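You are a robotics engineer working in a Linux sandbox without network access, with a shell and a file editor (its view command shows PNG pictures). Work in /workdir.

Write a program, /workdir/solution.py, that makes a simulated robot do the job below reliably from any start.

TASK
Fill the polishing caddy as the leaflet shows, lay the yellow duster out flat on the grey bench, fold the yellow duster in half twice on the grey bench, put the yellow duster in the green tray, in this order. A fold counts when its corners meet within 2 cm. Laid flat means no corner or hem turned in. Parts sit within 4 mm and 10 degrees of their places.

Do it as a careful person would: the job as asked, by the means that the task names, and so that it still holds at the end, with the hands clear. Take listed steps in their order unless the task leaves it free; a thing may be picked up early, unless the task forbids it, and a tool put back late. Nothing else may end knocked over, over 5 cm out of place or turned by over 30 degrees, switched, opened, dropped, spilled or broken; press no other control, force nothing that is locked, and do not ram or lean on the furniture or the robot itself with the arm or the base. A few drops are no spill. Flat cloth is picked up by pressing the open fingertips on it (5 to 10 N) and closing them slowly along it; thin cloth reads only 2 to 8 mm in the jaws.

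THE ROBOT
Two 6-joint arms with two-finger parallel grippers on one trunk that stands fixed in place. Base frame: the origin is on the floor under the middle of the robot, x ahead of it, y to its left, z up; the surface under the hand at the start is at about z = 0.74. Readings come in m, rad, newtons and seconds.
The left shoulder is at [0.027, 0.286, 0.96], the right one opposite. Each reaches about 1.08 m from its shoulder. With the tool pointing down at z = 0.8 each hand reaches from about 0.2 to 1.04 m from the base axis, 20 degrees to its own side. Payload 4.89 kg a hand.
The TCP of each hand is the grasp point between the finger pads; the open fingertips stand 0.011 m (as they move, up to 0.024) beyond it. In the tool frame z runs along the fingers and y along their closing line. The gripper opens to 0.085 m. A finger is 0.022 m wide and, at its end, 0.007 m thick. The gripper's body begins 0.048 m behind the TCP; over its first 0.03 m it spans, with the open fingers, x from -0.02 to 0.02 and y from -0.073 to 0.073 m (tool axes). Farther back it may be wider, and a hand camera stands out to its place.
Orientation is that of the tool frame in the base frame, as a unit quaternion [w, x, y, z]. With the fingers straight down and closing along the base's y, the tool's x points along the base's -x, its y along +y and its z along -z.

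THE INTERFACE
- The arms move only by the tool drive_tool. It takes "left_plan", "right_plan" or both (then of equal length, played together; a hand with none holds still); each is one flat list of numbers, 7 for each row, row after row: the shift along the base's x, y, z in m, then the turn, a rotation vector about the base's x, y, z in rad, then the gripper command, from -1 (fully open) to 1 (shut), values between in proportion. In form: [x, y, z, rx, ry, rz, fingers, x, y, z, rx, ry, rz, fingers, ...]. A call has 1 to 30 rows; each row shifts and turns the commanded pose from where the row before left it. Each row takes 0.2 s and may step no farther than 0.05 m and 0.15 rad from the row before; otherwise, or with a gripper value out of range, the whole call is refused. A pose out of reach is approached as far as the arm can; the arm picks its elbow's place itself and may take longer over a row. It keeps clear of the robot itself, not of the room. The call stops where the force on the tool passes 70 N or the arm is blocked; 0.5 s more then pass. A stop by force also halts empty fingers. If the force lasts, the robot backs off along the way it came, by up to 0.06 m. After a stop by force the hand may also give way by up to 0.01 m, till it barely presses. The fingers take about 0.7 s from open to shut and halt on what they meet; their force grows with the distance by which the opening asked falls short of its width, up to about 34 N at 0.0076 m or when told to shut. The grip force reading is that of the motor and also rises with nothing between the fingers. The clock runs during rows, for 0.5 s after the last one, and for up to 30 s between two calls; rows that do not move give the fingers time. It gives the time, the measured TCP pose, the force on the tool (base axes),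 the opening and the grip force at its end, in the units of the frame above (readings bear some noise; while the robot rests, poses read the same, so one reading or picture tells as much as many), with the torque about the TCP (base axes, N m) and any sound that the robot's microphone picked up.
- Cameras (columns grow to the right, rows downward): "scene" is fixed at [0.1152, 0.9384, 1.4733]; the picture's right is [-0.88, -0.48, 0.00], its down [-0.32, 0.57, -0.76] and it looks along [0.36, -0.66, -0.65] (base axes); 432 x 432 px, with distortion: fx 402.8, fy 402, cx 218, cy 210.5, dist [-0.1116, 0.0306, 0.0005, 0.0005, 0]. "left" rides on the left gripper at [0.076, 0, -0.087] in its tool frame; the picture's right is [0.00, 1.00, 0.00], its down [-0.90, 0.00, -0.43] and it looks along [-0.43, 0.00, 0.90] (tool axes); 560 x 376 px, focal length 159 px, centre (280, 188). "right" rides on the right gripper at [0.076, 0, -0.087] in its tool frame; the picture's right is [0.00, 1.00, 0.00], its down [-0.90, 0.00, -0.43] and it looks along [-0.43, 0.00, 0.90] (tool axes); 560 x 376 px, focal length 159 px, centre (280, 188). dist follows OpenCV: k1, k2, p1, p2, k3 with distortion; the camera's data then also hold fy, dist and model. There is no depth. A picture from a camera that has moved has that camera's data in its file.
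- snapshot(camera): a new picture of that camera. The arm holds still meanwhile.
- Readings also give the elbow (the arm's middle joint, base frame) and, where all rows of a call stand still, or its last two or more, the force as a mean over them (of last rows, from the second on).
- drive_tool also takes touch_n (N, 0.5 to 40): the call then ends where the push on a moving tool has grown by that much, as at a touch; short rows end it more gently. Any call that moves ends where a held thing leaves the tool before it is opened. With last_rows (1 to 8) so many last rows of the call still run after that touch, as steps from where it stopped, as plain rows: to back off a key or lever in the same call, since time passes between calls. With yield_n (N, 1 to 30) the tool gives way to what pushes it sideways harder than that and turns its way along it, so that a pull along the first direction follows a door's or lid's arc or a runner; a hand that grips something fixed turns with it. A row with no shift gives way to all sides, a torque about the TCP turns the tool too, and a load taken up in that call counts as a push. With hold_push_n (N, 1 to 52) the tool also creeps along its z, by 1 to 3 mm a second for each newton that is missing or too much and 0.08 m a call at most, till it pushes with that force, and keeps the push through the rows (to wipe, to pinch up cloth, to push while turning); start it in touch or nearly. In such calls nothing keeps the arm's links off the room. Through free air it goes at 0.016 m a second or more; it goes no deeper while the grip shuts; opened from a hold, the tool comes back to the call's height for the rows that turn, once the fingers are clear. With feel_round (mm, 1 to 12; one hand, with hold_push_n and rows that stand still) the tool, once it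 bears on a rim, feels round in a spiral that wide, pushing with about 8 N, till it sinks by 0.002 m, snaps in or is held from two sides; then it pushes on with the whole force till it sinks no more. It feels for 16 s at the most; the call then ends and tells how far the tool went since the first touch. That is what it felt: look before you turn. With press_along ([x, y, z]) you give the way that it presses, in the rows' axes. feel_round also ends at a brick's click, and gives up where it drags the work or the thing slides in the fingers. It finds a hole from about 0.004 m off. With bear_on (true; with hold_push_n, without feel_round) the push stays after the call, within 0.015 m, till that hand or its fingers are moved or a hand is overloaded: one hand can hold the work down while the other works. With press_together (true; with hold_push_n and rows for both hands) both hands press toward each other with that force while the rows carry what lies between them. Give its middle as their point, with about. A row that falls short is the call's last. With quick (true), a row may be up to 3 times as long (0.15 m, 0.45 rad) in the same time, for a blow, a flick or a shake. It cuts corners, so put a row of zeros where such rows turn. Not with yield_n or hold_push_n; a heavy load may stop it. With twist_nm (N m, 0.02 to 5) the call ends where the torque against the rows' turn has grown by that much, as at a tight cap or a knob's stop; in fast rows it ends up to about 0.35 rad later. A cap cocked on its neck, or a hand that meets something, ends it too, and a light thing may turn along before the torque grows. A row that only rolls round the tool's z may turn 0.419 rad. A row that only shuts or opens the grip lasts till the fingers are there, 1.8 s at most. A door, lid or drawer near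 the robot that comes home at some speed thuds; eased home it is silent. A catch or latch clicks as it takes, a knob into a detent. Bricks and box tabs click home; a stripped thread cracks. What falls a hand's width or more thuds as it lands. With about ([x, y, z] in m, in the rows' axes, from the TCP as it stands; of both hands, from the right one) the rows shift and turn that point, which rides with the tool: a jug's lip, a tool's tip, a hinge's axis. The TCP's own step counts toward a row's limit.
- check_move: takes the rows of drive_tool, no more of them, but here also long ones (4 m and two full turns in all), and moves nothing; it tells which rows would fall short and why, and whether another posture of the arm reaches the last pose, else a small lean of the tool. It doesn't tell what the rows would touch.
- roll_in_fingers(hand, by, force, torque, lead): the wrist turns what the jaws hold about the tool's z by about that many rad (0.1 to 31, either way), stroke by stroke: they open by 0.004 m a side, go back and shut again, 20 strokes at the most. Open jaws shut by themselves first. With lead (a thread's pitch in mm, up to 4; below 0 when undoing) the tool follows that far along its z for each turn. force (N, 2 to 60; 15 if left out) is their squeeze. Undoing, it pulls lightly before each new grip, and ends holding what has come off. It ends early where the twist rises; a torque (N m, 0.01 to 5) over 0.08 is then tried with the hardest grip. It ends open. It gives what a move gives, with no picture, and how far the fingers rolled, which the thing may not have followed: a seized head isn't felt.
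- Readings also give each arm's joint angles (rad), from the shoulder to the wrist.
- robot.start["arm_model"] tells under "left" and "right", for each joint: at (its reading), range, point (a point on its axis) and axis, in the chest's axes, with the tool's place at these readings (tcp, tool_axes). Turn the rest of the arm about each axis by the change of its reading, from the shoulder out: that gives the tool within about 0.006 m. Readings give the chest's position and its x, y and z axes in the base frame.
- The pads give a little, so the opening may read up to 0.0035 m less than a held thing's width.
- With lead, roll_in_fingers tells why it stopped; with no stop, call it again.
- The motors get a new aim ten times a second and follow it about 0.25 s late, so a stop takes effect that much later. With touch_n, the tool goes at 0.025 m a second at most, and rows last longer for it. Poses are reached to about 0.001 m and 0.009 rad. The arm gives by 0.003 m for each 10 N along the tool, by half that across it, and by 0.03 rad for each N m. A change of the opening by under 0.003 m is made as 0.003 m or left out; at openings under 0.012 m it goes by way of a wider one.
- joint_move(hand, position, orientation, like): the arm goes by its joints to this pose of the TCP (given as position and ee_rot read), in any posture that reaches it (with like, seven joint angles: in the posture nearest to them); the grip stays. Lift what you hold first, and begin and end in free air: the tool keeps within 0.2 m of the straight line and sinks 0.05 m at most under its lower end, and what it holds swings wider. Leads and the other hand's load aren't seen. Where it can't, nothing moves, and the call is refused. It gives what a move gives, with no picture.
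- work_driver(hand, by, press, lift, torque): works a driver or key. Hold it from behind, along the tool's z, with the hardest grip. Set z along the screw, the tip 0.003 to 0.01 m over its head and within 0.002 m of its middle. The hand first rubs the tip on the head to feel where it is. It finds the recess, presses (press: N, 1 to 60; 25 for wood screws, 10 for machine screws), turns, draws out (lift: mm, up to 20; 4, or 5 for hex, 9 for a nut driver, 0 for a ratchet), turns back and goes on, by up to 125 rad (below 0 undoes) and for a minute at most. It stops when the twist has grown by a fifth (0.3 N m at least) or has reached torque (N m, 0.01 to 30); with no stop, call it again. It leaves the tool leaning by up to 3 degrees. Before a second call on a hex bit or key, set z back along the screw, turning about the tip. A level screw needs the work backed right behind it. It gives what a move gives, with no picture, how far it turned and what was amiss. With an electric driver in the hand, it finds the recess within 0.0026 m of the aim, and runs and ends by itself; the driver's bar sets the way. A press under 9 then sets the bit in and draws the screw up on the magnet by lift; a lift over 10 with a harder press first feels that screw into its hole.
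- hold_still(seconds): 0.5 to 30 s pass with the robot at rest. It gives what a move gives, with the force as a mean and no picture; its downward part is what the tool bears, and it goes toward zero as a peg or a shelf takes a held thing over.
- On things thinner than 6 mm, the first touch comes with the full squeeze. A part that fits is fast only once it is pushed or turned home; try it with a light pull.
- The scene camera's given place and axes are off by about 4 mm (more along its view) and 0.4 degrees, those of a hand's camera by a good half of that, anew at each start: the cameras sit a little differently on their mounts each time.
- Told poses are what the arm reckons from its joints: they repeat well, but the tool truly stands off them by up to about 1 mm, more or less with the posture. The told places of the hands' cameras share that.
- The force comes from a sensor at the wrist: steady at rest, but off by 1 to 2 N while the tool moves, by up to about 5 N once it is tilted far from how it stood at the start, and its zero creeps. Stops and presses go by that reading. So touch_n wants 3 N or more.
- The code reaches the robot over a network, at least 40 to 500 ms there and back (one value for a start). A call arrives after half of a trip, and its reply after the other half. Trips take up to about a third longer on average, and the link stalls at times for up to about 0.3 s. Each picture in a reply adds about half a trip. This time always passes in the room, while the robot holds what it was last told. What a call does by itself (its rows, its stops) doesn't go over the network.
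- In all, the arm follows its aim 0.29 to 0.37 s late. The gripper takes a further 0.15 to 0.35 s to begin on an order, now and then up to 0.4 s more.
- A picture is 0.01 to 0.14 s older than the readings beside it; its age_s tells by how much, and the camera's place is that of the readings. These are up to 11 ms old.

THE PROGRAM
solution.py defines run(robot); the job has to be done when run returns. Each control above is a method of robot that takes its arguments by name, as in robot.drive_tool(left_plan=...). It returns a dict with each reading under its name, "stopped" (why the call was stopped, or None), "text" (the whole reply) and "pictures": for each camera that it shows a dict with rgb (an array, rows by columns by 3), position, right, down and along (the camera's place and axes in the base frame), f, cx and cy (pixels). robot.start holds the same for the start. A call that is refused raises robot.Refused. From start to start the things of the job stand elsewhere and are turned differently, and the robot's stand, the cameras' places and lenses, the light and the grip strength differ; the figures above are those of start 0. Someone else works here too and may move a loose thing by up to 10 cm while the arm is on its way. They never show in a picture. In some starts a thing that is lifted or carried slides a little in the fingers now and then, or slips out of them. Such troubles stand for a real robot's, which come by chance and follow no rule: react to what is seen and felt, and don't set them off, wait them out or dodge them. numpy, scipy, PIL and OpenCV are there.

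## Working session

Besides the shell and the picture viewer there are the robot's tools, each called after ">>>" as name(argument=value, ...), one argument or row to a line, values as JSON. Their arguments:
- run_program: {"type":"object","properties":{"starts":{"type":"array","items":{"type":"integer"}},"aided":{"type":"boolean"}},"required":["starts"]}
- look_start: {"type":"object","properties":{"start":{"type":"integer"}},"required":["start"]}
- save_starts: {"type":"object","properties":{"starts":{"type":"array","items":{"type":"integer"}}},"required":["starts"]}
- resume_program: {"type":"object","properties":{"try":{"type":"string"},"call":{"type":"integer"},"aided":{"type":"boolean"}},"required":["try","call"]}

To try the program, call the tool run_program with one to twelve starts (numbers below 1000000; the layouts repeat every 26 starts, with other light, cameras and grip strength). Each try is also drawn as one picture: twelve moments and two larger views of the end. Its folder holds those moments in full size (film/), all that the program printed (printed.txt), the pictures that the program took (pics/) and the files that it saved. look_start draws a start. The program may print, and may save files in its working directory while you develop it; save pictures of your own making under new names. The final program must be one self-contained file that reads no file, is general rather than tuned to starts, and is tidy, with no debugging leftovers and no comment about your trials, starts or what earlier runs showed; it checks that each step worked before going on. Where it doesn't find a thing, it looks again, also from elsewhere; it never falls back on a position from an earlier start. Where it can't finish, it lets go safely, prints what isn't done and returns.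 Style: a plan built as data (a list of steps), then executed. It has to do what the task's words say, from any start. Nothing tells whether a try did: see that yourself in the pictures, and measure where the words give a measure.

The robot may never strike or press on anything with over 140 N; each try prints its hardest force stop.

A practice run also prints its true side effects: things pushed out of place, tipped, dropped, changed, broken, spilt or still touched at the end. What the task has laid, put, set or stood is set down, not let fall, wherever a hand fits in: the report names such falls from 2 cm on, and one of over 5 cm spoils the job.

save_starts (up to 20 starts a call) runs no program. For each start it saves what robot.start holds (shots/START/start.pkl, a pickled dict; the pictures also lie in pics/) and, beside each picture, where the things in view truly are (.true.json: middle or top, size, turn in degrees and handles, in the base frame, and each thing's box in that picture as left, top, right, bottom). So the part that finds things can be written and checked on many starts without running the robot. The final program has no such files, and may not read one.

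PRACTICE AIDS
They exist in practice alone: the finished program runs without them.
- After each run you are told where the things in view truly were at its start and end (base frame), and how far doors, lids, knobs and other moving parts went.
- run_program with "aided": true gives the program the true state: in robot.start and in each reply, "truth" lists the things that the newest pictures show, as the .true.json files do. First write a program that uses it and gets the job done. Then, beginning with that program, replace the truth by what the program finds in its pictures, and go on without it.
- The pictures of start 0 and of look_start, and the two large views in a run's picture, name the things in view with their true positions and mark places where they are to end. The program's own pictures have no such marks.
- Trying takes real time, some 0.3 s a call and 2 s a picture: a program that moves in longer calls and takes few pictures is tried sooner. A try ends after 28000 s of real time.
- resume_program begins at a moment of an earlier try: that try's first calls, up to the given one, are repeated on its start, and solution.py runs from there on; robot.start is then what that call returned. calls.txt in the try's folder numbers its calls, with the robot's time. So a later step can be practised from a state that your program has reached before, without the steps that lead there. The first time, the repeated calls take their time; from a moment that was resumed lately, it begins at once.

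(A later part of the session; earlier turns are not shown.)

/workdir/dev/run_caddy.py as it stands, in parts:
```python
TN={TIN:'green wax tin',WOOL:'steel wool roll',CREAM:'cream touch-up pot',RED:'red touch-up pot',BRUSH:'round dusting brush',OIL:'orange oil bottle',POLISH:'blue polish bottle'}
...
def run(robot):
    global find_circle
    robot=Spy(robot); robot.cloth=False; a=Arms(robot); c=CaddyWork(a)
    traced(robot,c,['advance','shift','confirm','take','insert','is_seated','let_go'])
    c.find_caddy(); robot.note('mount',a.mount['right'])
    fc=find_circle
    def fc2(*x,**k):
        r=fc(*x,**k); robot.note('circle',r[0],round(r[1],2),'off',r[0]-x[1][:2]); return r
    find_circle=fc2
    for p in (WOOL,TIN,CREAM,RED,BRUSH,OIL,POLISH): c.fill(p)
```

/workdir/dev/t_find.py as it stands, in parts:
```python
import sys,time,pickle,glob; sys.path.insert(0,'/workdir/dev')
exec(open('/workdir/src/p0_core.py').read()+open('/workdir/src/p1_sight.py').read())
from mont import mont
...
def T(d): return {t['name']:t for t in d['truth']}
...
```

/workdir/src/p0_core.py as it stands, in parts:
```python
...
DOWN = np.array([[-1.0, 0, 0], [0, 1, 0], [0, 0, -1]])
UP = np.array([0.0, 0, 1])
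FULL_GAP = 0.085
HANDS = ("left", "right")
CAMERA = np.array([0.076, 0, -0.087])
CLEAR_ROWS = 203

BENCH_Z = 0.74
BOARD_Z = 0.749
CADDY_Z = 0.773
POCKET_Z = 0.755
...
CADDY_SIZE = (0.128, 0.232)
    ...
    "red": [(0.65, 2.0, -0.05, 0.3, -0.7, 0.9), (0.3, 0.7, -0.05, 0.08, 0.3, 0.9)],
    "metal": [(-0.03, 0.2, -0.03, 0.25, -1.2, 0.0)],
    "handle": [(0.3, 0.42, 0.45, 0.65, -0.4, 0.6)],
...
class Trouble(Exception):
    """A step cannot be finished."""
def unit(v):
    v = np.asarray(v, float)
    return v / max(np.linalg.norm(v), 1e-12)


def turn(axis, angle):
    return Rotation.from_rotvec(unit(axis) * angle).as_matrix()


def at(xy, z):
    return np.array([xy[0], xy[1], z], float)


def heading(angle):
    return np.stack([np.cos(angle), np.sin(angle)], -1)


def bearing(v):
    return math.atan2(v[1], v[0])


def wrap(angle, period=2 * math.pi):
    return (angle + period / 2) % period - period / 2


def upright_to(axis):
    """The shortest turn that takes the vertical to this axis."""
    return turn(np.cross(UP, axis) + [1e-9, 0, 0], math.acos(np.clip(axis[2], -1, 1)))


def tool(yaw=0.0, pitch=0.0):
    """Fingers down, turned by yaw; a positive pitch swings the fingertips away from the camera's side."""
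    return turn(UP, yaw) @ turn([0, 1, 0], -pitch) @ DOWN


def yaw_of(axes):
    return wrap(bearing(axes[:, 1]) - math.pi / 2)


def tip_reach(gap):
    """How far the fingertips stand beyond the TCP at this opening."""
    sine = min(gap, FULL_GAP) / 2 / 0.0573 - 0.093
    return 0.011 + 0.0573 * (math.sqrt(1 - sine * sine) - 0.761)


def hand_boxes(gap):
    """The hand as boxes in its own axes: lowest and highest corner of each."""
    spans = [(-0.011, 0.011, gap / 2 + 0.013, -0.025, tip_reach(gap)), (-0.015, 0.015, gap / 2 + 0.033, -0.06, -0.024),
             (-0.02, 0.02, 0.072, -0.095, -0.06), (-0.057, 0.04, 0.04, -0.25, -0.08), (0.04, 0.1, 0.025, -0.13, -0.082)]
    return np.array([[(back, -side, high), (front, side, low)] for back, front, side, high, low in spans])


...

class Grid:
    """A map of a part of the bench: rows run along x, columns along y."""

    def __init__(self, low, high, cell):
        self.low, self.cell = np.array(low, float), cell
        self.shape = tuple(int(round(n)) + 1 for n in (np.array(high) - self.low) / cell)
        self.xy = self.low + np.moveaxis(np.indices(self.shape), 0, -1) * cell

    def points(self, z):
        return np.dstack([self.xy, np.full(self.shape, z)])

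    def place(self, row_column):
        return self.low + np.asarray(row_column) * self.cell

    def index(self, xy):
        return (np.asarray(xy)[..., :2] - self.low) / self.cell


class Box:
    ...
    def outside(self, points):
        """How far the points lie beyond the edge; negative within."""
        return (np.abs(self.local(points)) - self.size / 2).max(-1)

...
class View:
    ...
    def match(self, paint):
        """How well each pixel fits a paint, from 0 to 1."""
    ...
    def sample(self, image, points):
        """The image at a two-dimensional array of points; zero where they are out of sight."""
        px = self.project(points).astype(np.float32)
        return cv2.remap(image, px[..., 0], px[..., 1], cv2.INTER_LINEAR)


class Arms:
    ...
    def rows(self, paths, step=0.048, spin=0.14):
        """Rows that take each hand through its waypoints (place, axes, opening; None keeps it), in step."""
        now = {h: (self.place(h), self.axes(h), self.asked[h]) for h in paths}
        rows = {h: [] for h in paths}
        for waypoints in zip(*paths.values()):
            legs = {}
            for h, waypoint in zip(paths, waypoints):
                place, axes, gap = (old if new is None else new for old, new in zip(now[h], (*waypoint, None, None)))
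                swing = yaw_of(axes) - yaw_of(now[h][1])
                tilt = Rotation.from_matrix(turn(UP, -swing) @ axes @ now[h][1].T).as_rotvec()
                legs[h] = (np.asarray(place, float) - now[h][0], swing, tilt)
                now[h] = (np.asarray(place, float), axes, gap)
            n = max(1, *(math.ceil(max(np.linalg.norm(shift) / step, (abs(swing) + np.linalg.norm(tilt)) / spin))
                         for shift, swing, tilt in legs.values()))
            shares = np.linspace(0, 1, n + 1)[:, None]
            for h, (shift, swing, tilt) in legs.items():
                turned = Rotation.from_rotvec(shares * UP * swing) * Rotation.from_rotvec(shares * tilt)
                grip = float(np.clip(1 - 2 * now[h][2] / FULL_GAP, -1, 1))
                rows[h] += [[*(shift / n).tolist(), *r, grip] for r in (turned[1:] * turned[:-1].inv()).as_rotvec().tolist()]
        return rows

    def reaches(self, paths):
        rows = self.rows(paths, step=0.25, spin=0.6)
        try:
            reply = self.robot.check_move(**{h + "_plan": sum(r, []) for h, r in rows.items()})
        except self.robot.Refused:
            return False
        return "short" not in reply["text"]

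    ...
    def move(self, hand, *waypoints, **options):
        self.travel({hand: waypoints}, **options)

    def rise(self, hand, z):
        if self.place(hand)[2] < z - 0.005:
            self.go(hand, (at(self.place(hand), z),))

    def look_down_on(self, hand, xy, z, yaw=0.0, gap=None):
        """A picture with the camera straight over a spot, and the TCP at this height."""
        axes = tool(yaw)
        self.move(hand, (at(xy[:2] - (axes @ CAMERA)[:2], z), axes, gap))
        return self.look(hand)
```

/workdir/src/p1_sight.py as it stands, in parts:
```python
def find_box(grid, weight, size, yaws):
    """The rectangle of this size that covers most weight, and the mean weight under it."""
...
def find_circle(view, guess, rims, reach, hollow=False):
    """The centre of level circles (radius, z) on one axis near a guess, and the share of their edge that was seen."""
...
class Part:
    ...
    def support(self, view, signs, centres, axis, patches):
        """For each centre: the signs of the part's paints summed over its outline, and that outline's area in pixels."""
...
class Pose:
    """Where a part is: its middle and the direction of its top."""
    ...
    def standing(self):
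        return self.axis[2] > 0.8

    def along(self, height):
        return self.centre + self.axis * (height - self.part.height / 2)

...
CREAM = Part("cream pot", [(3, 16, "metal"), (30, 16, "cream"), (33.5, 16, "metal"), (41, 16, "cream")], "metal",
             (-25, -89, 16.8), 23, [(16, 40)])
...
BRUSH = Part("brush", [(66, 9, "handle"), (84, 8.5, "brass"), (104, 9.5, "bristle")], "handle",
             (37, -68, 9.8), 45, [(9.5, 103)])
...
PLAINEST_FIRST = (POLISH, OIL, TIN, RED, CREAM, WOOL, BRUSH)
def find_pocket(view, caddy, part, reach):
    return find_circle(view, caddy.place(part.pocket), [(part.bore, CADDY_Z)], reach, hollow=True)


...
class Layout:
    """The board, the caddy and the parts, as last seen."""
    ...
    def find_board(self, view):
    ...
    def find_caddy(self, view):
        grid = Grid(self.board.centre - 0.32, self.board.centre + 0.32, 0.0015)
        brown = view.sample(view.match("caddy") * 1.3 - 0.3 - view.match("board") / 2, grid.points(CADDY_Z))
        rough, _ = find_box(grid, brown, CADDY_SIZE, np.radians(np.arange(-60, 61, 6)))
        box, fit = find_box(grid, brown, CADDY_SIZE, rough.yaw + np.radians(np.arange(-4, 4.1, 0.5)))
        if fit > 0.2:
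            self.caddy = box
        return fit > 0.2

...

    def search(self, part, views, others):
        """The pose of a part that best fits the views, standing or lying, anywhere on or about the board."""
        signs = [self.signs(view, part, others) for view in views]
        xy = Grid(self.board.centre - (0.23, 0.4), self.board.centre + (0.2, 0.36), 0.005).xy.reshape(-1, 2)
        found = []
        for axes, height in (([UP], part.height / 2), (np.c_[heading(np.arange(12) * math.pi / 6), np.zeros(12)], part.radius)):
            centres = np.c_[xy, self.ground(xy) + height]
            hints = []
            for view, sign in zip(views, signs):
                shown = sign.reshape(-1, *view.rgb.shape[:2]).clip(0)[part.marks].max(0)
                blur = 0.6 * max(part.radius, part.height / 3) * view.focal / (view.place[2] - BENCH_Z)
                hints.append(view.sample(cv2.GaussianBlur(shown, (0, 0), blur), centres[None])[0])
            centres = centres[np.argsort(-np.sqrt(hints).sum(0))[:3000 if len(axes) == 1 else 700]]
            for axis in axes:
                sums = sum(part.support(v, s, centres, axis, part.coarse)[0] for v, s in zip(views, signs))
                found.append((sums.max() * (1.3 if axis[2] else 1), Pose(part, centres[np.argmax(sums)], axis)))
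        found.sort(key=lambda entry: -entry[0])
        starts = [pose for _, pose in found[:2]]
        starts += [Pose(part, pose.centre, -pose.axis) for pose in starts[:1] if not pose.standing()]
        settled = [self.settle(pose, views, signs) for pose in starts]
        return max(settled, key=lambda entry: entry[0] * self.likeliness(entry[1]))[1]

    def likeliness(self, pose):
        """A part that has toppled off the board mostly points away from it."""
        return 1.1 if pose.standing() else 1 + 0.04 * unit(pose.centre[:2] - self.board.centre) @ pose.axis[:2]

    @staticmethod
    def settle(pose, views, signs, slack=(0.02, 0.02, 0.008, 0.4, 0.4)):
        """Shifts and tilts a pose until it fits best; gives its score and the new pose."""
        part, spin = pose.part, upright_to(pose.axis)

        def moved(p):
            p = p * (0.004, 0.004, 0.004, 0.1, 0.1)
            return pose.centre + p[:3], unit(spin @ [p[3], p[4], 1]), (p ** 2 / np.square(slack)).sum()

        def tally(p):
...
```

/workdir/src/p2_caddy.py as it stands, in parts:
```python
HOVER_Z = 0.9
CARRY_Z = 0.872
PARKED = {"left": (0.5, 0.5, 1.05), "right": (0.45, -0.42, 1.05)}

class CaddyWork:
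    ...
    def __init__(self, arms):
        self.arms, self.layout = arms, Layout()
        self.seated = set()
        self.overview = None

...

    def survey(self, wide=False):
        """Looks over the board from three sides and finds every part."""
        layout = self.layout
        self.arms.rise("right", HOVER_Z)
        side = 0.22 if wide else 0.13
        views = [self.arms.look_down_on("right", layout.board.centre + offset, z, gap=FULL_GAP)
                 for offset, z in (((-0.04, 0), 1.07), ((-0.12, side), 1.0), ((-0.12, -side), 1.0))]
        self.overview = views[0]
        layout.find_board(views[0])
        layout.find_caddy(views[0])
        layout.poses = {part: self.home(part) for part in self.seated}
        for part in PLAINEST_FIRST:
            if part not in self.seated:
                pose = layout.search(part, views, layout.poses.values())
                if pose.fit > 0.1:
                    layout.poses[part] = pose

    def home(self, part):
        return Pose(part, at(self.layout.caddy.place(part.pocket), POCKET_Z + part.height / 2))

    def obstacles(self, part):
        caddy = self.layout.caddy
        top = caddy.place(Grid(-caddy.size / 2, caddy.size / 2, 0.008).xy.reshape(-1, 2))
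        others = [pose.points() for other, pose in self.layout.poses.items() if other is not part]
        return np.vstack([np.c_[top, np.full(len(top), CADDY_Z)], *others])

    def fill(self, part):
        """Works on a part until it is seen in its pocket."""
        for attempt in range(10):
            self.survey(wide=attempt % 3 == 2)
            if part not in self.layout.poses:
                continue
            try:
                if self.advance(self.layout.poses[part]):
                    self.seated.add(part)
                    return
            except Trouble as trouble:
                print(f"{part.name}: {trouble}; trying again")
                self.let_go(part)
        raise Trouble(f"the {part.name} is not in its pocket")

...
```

View /workdir/view/a.png

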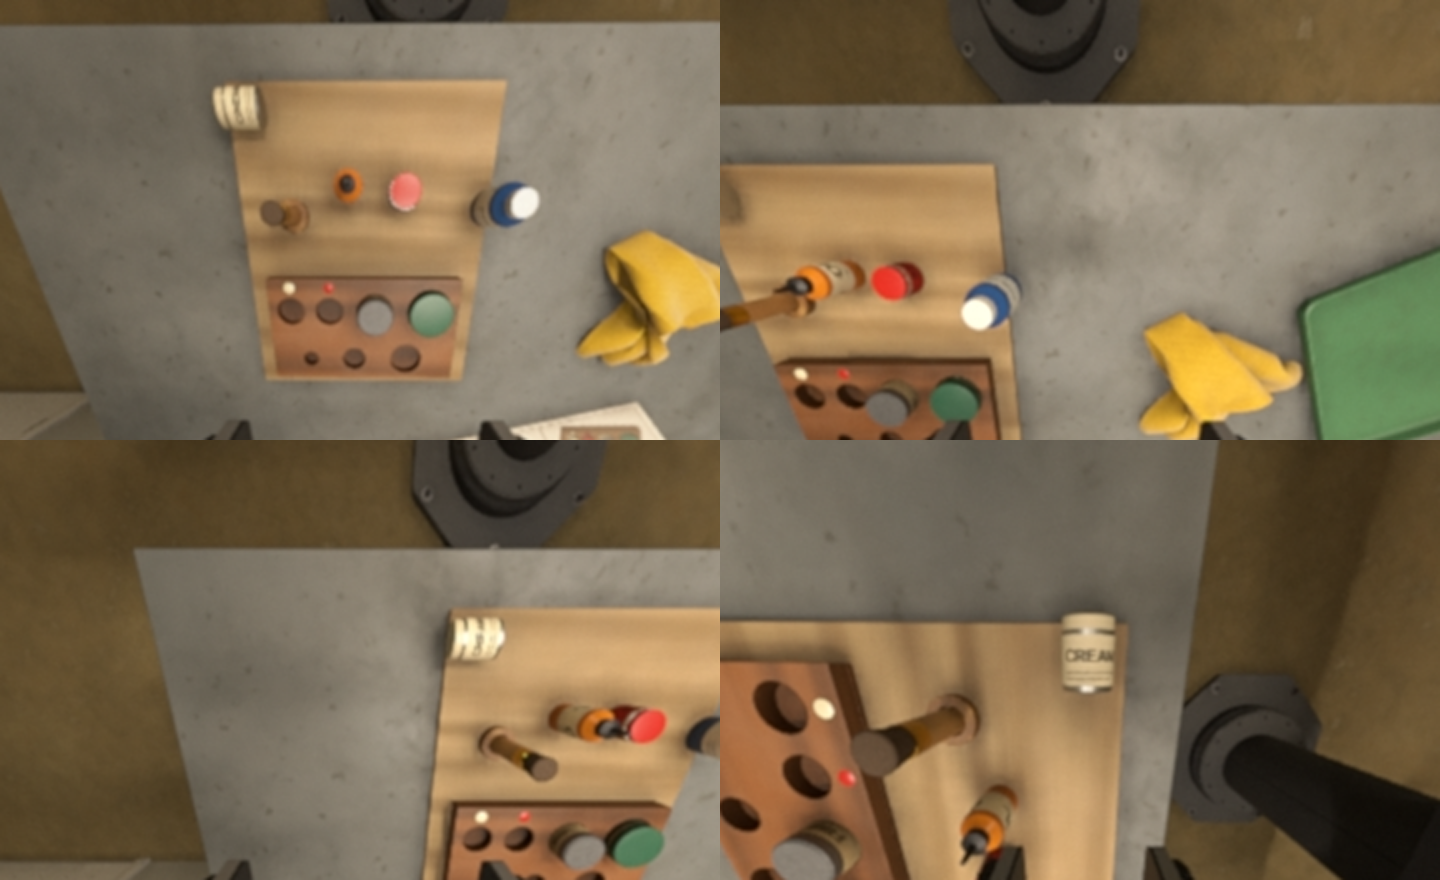

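```bash
cd /workdir; python - <<'E'
s=open('src/p0_core.py').read()
a=s.index('def hand_boxes'); b=s.index('class Grid:')
s=s[:a]+'''def between(axes, goal, shares):
    """The turns that take the hand these shares of the way to new axes, never swinging round by the back."""
    swing = yaw_of(goal) - yaw_of(axes)
    tilt = Rotation.from_matrix(turn(UP, -swing) @ goal @ axes.T).as_rotvec()
    return Rotation.from_rotvec(np.outer(shares, UP * swing)) * Rotation.from_rotvec(np.outer(shares, tilt))


def hand_boxes(gap):
    """The hand as boxes in its own axes: the two far corners of each."""
    spans = [(-0.011, 0.011, gap / 2 + 0.013, -0.025, tip_reach(gap)), (-0.015, 0.015, gap / 2 + 0.033, -0.06, -0.024),
             (-0.02, 0.02, 0.072, -0.095, -0.06), (-0.057, 0.04, 0.04, -0.25, -0.08), (0.04, 0.1, 0.025, -0.13, -0.082)]
    return np.array([[(back, -side, high), (front, side, low)] for back, front, side, high, low in spans])


def clearance(place, axes, boxes, points):
    """How near boxes that ride with the hand come to any of the points; negative where they would strike one."""
    local = ((points - place) @ axes)[:, None]
    beyond = np.maximum(boxes[:, 0] - local, local - boxes[:, 1])
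    return (np.linalg.norm(beyond.clip(0), axis=-1) + beyond.max(-1).clip(None, 0)).min()


def lowest(place, axes, boxes):
    return place[2] + (boxes * axes[2]).min(1).sum(1).min()


'''+s[b:]
a=s.index('            legs = {}'); b=s.index('        return rows')
s=s[:a]+'''            then = {h: [old if new is None else new for old, new in zip(now[h], (*waypoint, None, None))]
                    for h, waypoint in zip(paths, waypoints)}
            shifts = {h: np.subtract(then[h][0], now[h][0]) for h in paths}
            n = max(1, *(math.ceil(max(np.linalg.norm(shifts[h]) / step,
                                       between(now[h][1], then[h][1], [0.01]).magnitude()[0] * 100 / spin)) for h in paths))
            for h in paths:
                turned = between(now[h][1], then[h][1], np.linspace(0, 1, n + 1))
                grip = float(np.clip(1 - 2 * then[h][2] / FULL_GAP, -1, 1))
                rows[h] += [[*(shifts[h] / n).tolist(), *r, grip] for r in (turned[1:] * turned[:-1].inv()).as_rotvec().tolist()]
            now = then
'''+s[b:]
s=s.replace('"metal": [(-0.03, 0.2, -0.03, 0.25, -1.2, 0.0)]','"metal": [(-0.03, 0.2, -0.03, 0.25, -1.2, 0.0), (-0.03, 0.06, -0.03, 0.06, 0.0, 1.2)]')
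s=s.replace('CAMERA = np.array([0.076, 0, -0.087])','CAMERA = np.array([0.076, 0, -0.087])\nSHOULDERS = {"left": np.array([0.06, 0.42]), "right": np.array([0.06, -0.42])}')
open('src/p0_core.py','w').write(s)

s=open('src/p1_sight.py').read()
a=s.index('    def search(self'); b=s.index('    @staticmethod\n    def settle')
s=s[:a]+'''    def search(self, part, views, region, standing=1.1):
        """The pose of a part that best fits the views, standing or lying, within a region of the bench."""
        others = [pose for other, pose in self.poses.items() if other is not part]
        signs = [self.signs(view, part, others) for view in views]
        xy = Grid(*region, 0.005).xy.reshape(-1, 2)
        lying = np.c_[heading(np.arange(12) * math.pi / 6), np.zeros(12)]
        starts = []
        for axes, height, count in (([UP], part.height / 2, 3000), (lying, part.radius, 700)):
            centres = np.c_[xy, self.ground(xy) + height]
            hints = []
            for view, sign in zip(views, signs):
                shown = sign.reshape(-1, *view.rgb.shape[:2]).clip(0)[part.marks].max(0)
                blur = 0.6 * max(part.radius, part.height / 3) * view.focal / (view.place[2] - BENCH_Z)
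                hints.append(view.sample(cv2.GaussianBlur(shown, (0, 0), blur), centres[None])[0])
            centres = centres[np.argsort(-np.sqrt(hints).sum(0))[:count]]
            sums = np.array([sum(part.support(v, s, centres, axis, part.coarse)[0] for v, s in zip(views, signs))
                             for axis in axes])
            way, spot = np.unravel_index(np.argmax(sums), sums.shape)
            starts.append(Pose(part, centres[spot], axes[way]))
        starts.append(Pose(part, starts[1].centre, -starts[1].axis))

        def merit(entry):
            """A part that has toppled off the board mostly points away from it."""
            score, pose = entry
            away = unit(pose.centre[:2] - self.board.centre) @ pose.axis[:2]
            return score * (standing if pose.standing() else 1 + 0.04 * away * (self.board.outside(pose.centre) > 0))

        return max((self.settle(pose, views, signs) for pose in starts), key=merit)[1]

'''+s[b:]
s=s.replace('''        rough, _ = find_box(grid, brown, CADDY_SIZE, np.radians(np.arange(-60, 61, 6)))
''','''        last = self.caddy.yaw if self.caddy else self.board.yaw
        rough, _ = find_box(grid, brown, CADDY_SIZE, last + np.radians(np.arange(-60, 61, 6)))
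''')
open('src/p1_sight.py','w').write(s)

s=open('src/p2_caddy.py').read()
a=s.index('    def survey(self')
s=s[:a].replace("CARRY_Z = 0.872\n","").replace("        self.seated = set()\n","        self.seated, self.doubted = set(), set()\n")+'''    def survey(self, wide=False):
        """Looks over the board from three sides and finds every part."""
        layout = self.layout
        self.arms.rise("right", HOVER_Z)
        side, back, far = (0.22, -0.06, 0.3) if wide else (0.13, -0.12, 0.2)
        views = [self.arms.look_down_on("right", layout.board.centre + offset, z, gap=FULL_GAP)
                 for offset, z in (((-0.04, 0), 1.07), ((back, side), 1.0), ((back, -side), 1.0))]
        self.overview = views[0]
        layout.find_board(views[0])
        layout.find_caddy(views[0])
        layout.poses = {part: self.home(part) for part in self.seated}
        for part in PLAINEST_FIRST:
            if part not in self.seated:
                pose = layout.search(part, views, layout.board.centre + [(-0.23, -0.4), (far, 0.36)])
                if pose.fit > 0.1:
                    layout.poses[part] = pose

    def examine(self, pose):
        """The pose of a part from close by: from above, and from both ends if it lies."""
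        way = 0.5 * math.pi if pose.standing() else bearing(pose.axis)
        spots = [pose.centre[:2] + heading(way) * step for step in (-0.14, 0, 0.14)]
        views = [self.arms.look_down_on("right", spot, HOVER_Z, wrap(way + math.pi / 2, math.pi), FULL_GAP)
                 for spot in spots if np.linalg.norm(spot - SHOULDERS["right"]) < 0.83]
        seen = self.layout.search(pose.part, views, pose.centre[:2] + [(-0.03,), (0.03,)], 1.0) if views else pose
        if seen.fit < 0.05:
            raise Trouble("it is no longer where it was seen")
        return seen

    def home(self, part):
        return Pose(part, at(self.layout.caddy.place(part.pocket), POCKET_Z + part.height / 2))

    def obstacles(self, part):
        caddy = self.layout.caddy
        top = caddy.place(Grid(-caddy.size / 2, caddy.size / 2, 0.008).xy.reshape(-1, 2))
        others = [pose.points() for other, pose in self.layout.poses.items() if other is not part]
        return np.vstack([np.c_[top, np.full(len(top), CADDY_Z)], *others])

    def fill(self, part):
        """Works on a part until it is seen in its pocket."""
        for attempt in range(12):
            self.survey(wide=attempt > 0 and part not in self.layout.poses and attempt % 2 == 1)
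            if part not in self.layout.poses:
                continue
            try:
                if self.advance(self.layout.poses[part]):
                    self.seated.add(part)
                    return
            except Trouble as trouble:
                print(f"{part.name}: {trouble}; trying again")
                self.doubted.add(part)
                self.let_go(part)
        raise Trouble(f"the {part.name} is not in its pocket")

    def advance(self, pose):
        """Takes the next step that a part needs; True once it is seated."""
        part, layout = pose.part, self.layout
        if np.linalg.norm(pose.centre[:2] - self.home(part).centre[:2]) < 0.012 and self.is_seated(part):
            return True
        if part in self.doubted or pose.axis[2] < 0.96:
            pose = self.examine(pose)
        astride = 0.004 < layout.board.outside(pose.along(part.height)) < part.radius + 0.008
        if astride or pose.axis[2] < 0.96:
            self.shift(pose)
            return False
        gap = 2 * part.radius + 0.016
        yaw, room = self.roomiest_yaw(pose, gap)
        near = [p for other, p in layout.poses.items() if other not in (part, BRUSH, *self.seated)]
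        if room < 0.002 and near:
            self.shift(min(near, key=lambda p: np.linalg.norm(p.along(p.part.height) - pose.centre - 0.06 * UP)))
            return False
        pocket = self.sight_pocket(part, HOVER_Z)
        self.insert(self.take(pose, yaw, gap), pocket)
        return self.is_seated(part)

    def roomiest_yaw(self, pose, gap):
        """The turn of the hand that leaves most room round a standing part, and that room."""
        place = pose.centre + UP * (pose.part.grip - pose.part.height / 2 + tip_reach(2 * pose.part.radius))
        points = self.obstacles(pose.part)
        points = np.vstack([points[points[:, 2] > place[2] - 0.02], UP * 9])
        yaws = np.arange(-1.8, 2.4, 0.13)
        room = np.array([clearance(place, tool(yaw), hand_boxes(gap), points) for yaw in yaws])
        best = np.argmax(room.clip(None, 0.016) - 0.001 * np.abs(yaws - 1.57))
        return yaws[best], room[best]

    def carrying_height(self, pose, place, axes, goal, turned):
        """The lowest height of the TCP at which the hand can carry a part straight across."""
        load = (pose.points() - place) @ axes
        boxes = np.concatenate([hand_boxes(2 * pose.part.radius), [[load.min(0), load.max(0)]]])
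        points = self.obstacles(pose.part)
        shares = np.linspace(0, 1, 25)
        steps = list(zip(place + np.outer(shares, goal - place), between(axes, turned, shares).as_matrix() @ axes))
        for z in np.arange(max(place[2], goal[2]) + 0.025, 0.96, 0.012):
            if all(clearance(at(p, z), a, boxes, points) > 0.012 and lowest(at(p, z), a, boxes) > BOARD_Z + 0.018
                   for p, a in steps):
                return z
        return 0.96

    def grip(self, hand, part, place, gap):
        """Lowers the open hand round a part and shuts it."""
        arms = self.arms
        arms.move(hand, (at(place, arms.place(hand)[2]), None, gap), (place + 0.035 * UP,))
        if not arms.go(hand, (place,), touch_n=5):
            raise Trouble("the fingers met something")
        arms.go(hand, (None, None, 0.0), (None,))
        if abs(arms.gap(hand) - 2 * part.radius) > 0.005:
            arms.go(hand, (None, None, gap), (None,))
            raise Trouble("the fingers did not close on it")

    def take(self, pose, yaw, gap):
        """Grips a standing part by its top; gives its exact pose."""
        part = pose.part
        view = self.arms.look_down_on("right", pose.centre, HOVER_Z, yaw, gap)
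        ground = float(self.layout.ground(pose.centre))
        if ground == CADDY_Z and pose.along(0)[2] < (CADDY_Z + POCKET_Z) / 2:
            ground = POCKET_Z
        centre, share = find_circle(view, pose.centre, part.rims + (0, ground), 0.007)
        if share < 0.45:
            raise Trouble("its outline is not clear")
        self.grip("right", part, at(centre, ground + part.grip + tip_reach(2 * part.radius)), gap)
        return Pose(part, at(centre, ground + part.height / 2))

    def sight_pocket(self, part, z):
        for reach in (0.006, 0.012, 0.012):
            view = self.arms.look_down_on("right", self.layout.caddy.place(part.pocket), z, math.pi / 2)
            centre, share = find_pocket(view, self.layout.caddy, part, reach)
            if share > 0.7:
                return centre
            self.layout.find_caddy(self.arms.look_down_on("right", self.layout.board.centre, 1.07))
        raise Trouble("its pocket is not to be seen")

    def insert(self, pose, pocket):
        """Carries the part just gripped to its pocket, and lets go only when it has sunk in."""
        arms, part = self.arms, pose.part
        place, axes = arms.place("right"), arms.axes("right")
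        foot = (pose.along(0) - place) @ axes * (1, 0, 1)
        gap = 2 * part.radius + 0.01
        turned = tool(self.roomiest_yaw(self.home(part), gap)[0])
        z = self.carrying_height(pose, place, axes, at(pocket, POCKET_Z + foot[2]), turned)

        def over(height):
            return (at(pocket, height) - arms.axes("right") @ foot,)

        def sunk():
            return CADDY_Z - (arms.place("right") + arms.axes("right") @ foot)[2] > 0.01

        arms.move("right", (at(place, z),))
        for _ in range(2):
            arms.move("right", (at(pocket, z), turned), (at(pocket, min(z, CADDY_Z + 0.018 + foot[2])),))
            for height in (CADDY_Z + 0.005, POCKET_Z - 0.006):
                arms.go("right", over(height), touch_n=4)
            if not sunk() and arms.gap("right") > 0.01:
                arms.go("right", (None,), (None,), (None,), hold_push_n=8, feel_round=4)
            if sunk() or arms.gap("right") < 0.01:
                arms.go("right", (None, None, gap), (None,))
                arms.rise("right", HOVER_Z)
                return
            z = 0.875 + foot[2]
            arms.rise("right", z)
            pocket = self.sight_pocket(part, z)
        raise Trouble("it did not sink into its pocket")

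    def is_seated(self, part):
        home = self.home(part)
        view = self.arms.look_down_on("right", home.centre, HOVER_Z, yaw_of(self.arms.axes("right")))
        centre, share = find_circle(view, home.centre, part.rims + (0, POCKET_Z), 0.008)
        signs = np.vstack([view.match(paint) for paint in part.paints])
        shown, area = part.support(view, signs, at(centre, home.centre[2])[None], UP, part.fine)
        return share > 0.45 and shown[0] > 0.4 * area[0] and np.linalg.norm(centre - home.centre[:2]) < 0.006

    def free_spots(self, part, near, radius):
        """Level, empty spots on the board and beside it, the nearest first."""
        layout, view = self.layout, self.overview
        grid = Grid(layout.board.centre - (0.2, 0.36), layout.board.centre + (0.14, 0.28), 0.005)
        plain = view.sample(np.maximum(view.match("bench"), view.match("board")), grid.points(BOARD_Z))
        room = ndimage.distance_transform_edt(np.pad(cv2.blur(plain, (3, 3)) > 0.3, 1))[1:-1, 1:-1] * grid.cell
        spots = grid.xy[::4, ::4][room[::4, ::4] > radius + 0.018]
        apart = np.linalg.norm(spots[:, None] - self.obstacles(part)[::3, :2], axis=-1).min(1) > radius + 0.035
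        edge = layout.board.outside(spots)
        spots = spots[apart & ((edge < -radius - 0.005) | (edge > radius + 0.025))]
        cost = (np.linalg.norm(spots - near[:2], axis=1) + 0.1 * (layout.board.outside(spots) > 0)
                + 2 * (layout.board.centre[0] - 0.1 - spots[:, 0]).clip(0))
        return spots[np.argsort(cost)]

    def holds(self, pose):
        """Ways to hold a part for moving it: (hand, its axes, the turns it may then make), the best first."""
        if pose.standing():
            yield "right", tool(self.roomiest_yaw(pose, 2 * pose.part.radius + 0.026)[0]), [np.eye(3)]
            return
        way = bearing(pose.axis)
        hands = HANDS if pose.axis[1] > 0.3 and pose.centre[1] > -0.05 else ("right",)
        for hand, (yaw, pitch) in itertools.product(hands, ((way, -0.85), (way, -0.65), (wrap(way + math.pi), 0.65))):
            if abs(yaw) < 2.6:
                aims = sorted((0, 0.8, -0.8, 1.57, -1.57, 2.4, -2.4), key=lambda aim: abs(aim - yaw))
                yield hand, tool(yaw, pitch), [turn(UP, aim - yaw) @ upright_to(pose.axis).T for aim in aims]
        yield "right", tool(wrap(way, math.pi)), [turn(UP, wrap(-math.pi / 2 - way))]

    def shift(self, pose):
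        """Sets a part down on a free spot: upright if the hand has room for that, else better placed for it."""
        part, arms, ground = pose.part, self.arms, self.layout.ground
        gap = min(2 * part.radius + 0.026, FULL_GAP)
        shut, opened = hand_boxes(2 * part.radius), hand_boxes(gap)
        points = self.obstacles(part)
        held = pose.along(part.height * 0.55)
        for hand, axes, turns in self.holds(pose):
            place = held - axes[:, 2] * (tip_reach(2 * part.radius) - 0.008)
            raised = max(0, ground(held) + 0.002 - lowest(place, axes, shut))
            place = place + raised * UP
            approach = [(at(place, 0.95), axes), (place,)]
            if raised > 0.008 or clearance(place, axes, opened, points) < 0.002 or not arms.reaches({hand: approach}):
                continue
            radius = part.radius if (turns[0] @ pose.axis)[2] > 0.8 else max(part.radius, part.height / 2)
            for spot, spin in itertools.product(self.free_spots(part, held, radius)[:30], turns):
                turned, below = spin @ axes, ((pose.points() - pose.centre) @ spin[2]).min()
                goal = at(spot, ground(spot) - below) + spin @ (place - pose.centre)
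                if (abs(yaw_of(turned)) < 2.6 and clearance(goal, turned, opened, points) > 0.012
                        and lowest(goal, turned, opened) > ground(spot) + 0.002):
                    z = self.carrying_height(pose, place, axes, goal, turned)
                    across = [(at(place, z),), (at(goal, z), turned), (goal + 0.02 * UP,)]
                    if arms.reaches({hand: approach + across + [(goal,)]}):
                        if hand == "left":
                            arms.move("right", (PARKED["right"], DOWN))
                        arms.move(hand, (*approach[0], gap))
                        self.grip(hand, part, place, gap)
                        arms.move(hand, *across)
                        self.set_down(hand, goal[2], gap)
                        return
        raise Trouble("there is no room to move it")

    def set_down(self, hand, z, gap):
        arms = self.arms
        arms.go(hand, (at(arms.place(hand), z - 0.015),), touch_n=3)
        arms.go(hand, (None, None, gap), (None,))
        self.withdraw(hand)

    def withdraw(self, hand):
        self.arms.rise(hand, 0.95)
        self.arms.go(hand, (PARKED[hand] if hand == "left" else None, tool(yaw_of(self.arms.axes(hand))), FULL_GAP))

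    def let_go(self, part):
        """Puts down whatever a hand still holds, and raises both hands."""
        arms = self.arms
        for hand in HANDS:
            if arms.asked[hand] == 0 and arms.gap(hand) > 0.01:
                arms.rise(hand, 0.95)
                spots = self.free_spots(part, arms.place(hand), 0.03)
                spot = spots[0] if len(spots) else self.layout.board.centre - (0, 0.22)
                arms.go(hand, (at(spot, 0.95),), (at(spot, 0.86),))
                self.set_down(hand, 0.77, min(2 * part.radius + 0.02, FULL_GAP))
            self.withdraw(hand)
'''
s=s.replace('''        for attempt in range(12):
            self.survey(wide=attempt > 0 and part not in self.layout.poses and attempt % 2 == 1)
            if part not in self.layout.poses:
                continue
''','''        wide = False
        for _ in range(12):
            self.survey(wide)
            wide = part not in self.layout.poses and not wide
            if part not in self.layout.poses:
                continue
''')
open('src/p2_caddy.py','w').write(s)
s=open('dev/run_caddy.py').read()
s=s.replace("'confirm',","'examine','carrying_height',")
open('dev/run_caddy.py','w').write(s)
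E
cat > dev/t_find2.py <<'E'
import sys; sys.path.insert(0,'/workdir/dev')
from t_find import *
def go(run,ks,parts=PLAINEST_FIRST):
    D=[load(f'runs/{run}/snap{k:03d}_right.pkl') for k in ks]; th=T(D[0][0]); V=[v for d,v in D]
    L=Layout(); L.find_board(V[0]); L.find_caddy(V[0]); out=[]
    for p in parts:
        q=L.search(p,V,L.board.centre+[(-0.23,-0.4),(0.2,0.36)]); L.poses[p]=q; t=th[TN[p]]
        out.append(f"{np.linalg.norm(q.centre-t['centre'])*1000:.0f}mm/{math.degrees(math.acos(q.axis[2])):.0f}:{t['tilt']}/{q.fit:.2f}"+(str(q.axis[:2].round(1)) if t['tilt']>45 else ''))
    print(run,*out)
if __name__=='__main__':
    for s in sys.argv[1:]: go(f'024_start{s}',(1,2,3))
    if sys.argv[1]=='2': go('026_start5',(31,32,33),[CREAM])
E
(python dev/t_find2.py 2 3 6 12 > /tmp/a.txt & python dev/t_find2.py 17 22 5 23 > /tmp/b.txt; wait); cat /tmp/a.txt /tmp/b.txt
cat src/p0_core.py src/p1_sight.py src/p2_caddy.py dev/devlog.py dev/run_caddy.py > solution.py; python -c "import solution"
```

```text
024_start2 7mm/1:0/0.45 7mm/1:0/0.42 10mm/2:16/0.60 8mm/5:0/0.41 7mm/90:90/0.62[-0.1 -1. ] 7mm/7:0/0.30 7mm/0:0/0.40
024_start3 2mm/1:0/0.41 5mm/0:0/0.36 2mm/1:0/0.64 3mm/2:0/0.45 2mm/5:0/0.51 3mm/92:90/0.47[-0.  1.] 3mm/1:0/0.37
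024_start6 5mm/90:90/0.61[-0.  1.] 5mm/91:90/0.47[ 0. -1.] 5mm/1:0/0.54 5mm/0:0/0.49 4mm/7:0/0.54 5mm/2:0/0.24 5mm/1:0/0.41
024_start12 3mm/90:90/0.61[-0.  1.] 3mm/1:0/0.33 4mm/7:18/0.65 3mm/5:0/0.46 2mm/5:0/0.48 3mm/1:0/0.24 3mm/3:0/0.30
026_start5 10mm/3:90/0.54[0. 0.]
024_start17 3mm/1:0/0.40 3mm/1:0/0.35 3mm/3:0/0.54 3mm/89:90/0.56[-0. -1.] 4mm/3:0/0.49 6mm/15:19/0.20 3mm/1:0/0.30
024_start22 3mm/90:90/0.63[0. 1.] 2mm/0:0/0.34 3mm/6:20/0.62 3mm/92:90/0.58[ 0. -1.] 3mm/6:0/0.59 1mm/4:0/0.42 4mm/1:0/0.41
024_start5 4mm/2:0/0.44 4mm/1:0/0.30 5mm/3:0/0.53 3mm/3:0/0.47 6mm/99:90/0.48[-1.  -0.1] 3mm/6:0/0.28 5mm/1:0/0.41
024_start23 4mm/2:0/0.52 4mm/88:90/0.37[0. 1.] 5mm/1:16/0.64 3mm/1:0/0.50 4mm/2:0/0.54 3mm/3:0/0.53 3mm/0:0/0.41
```

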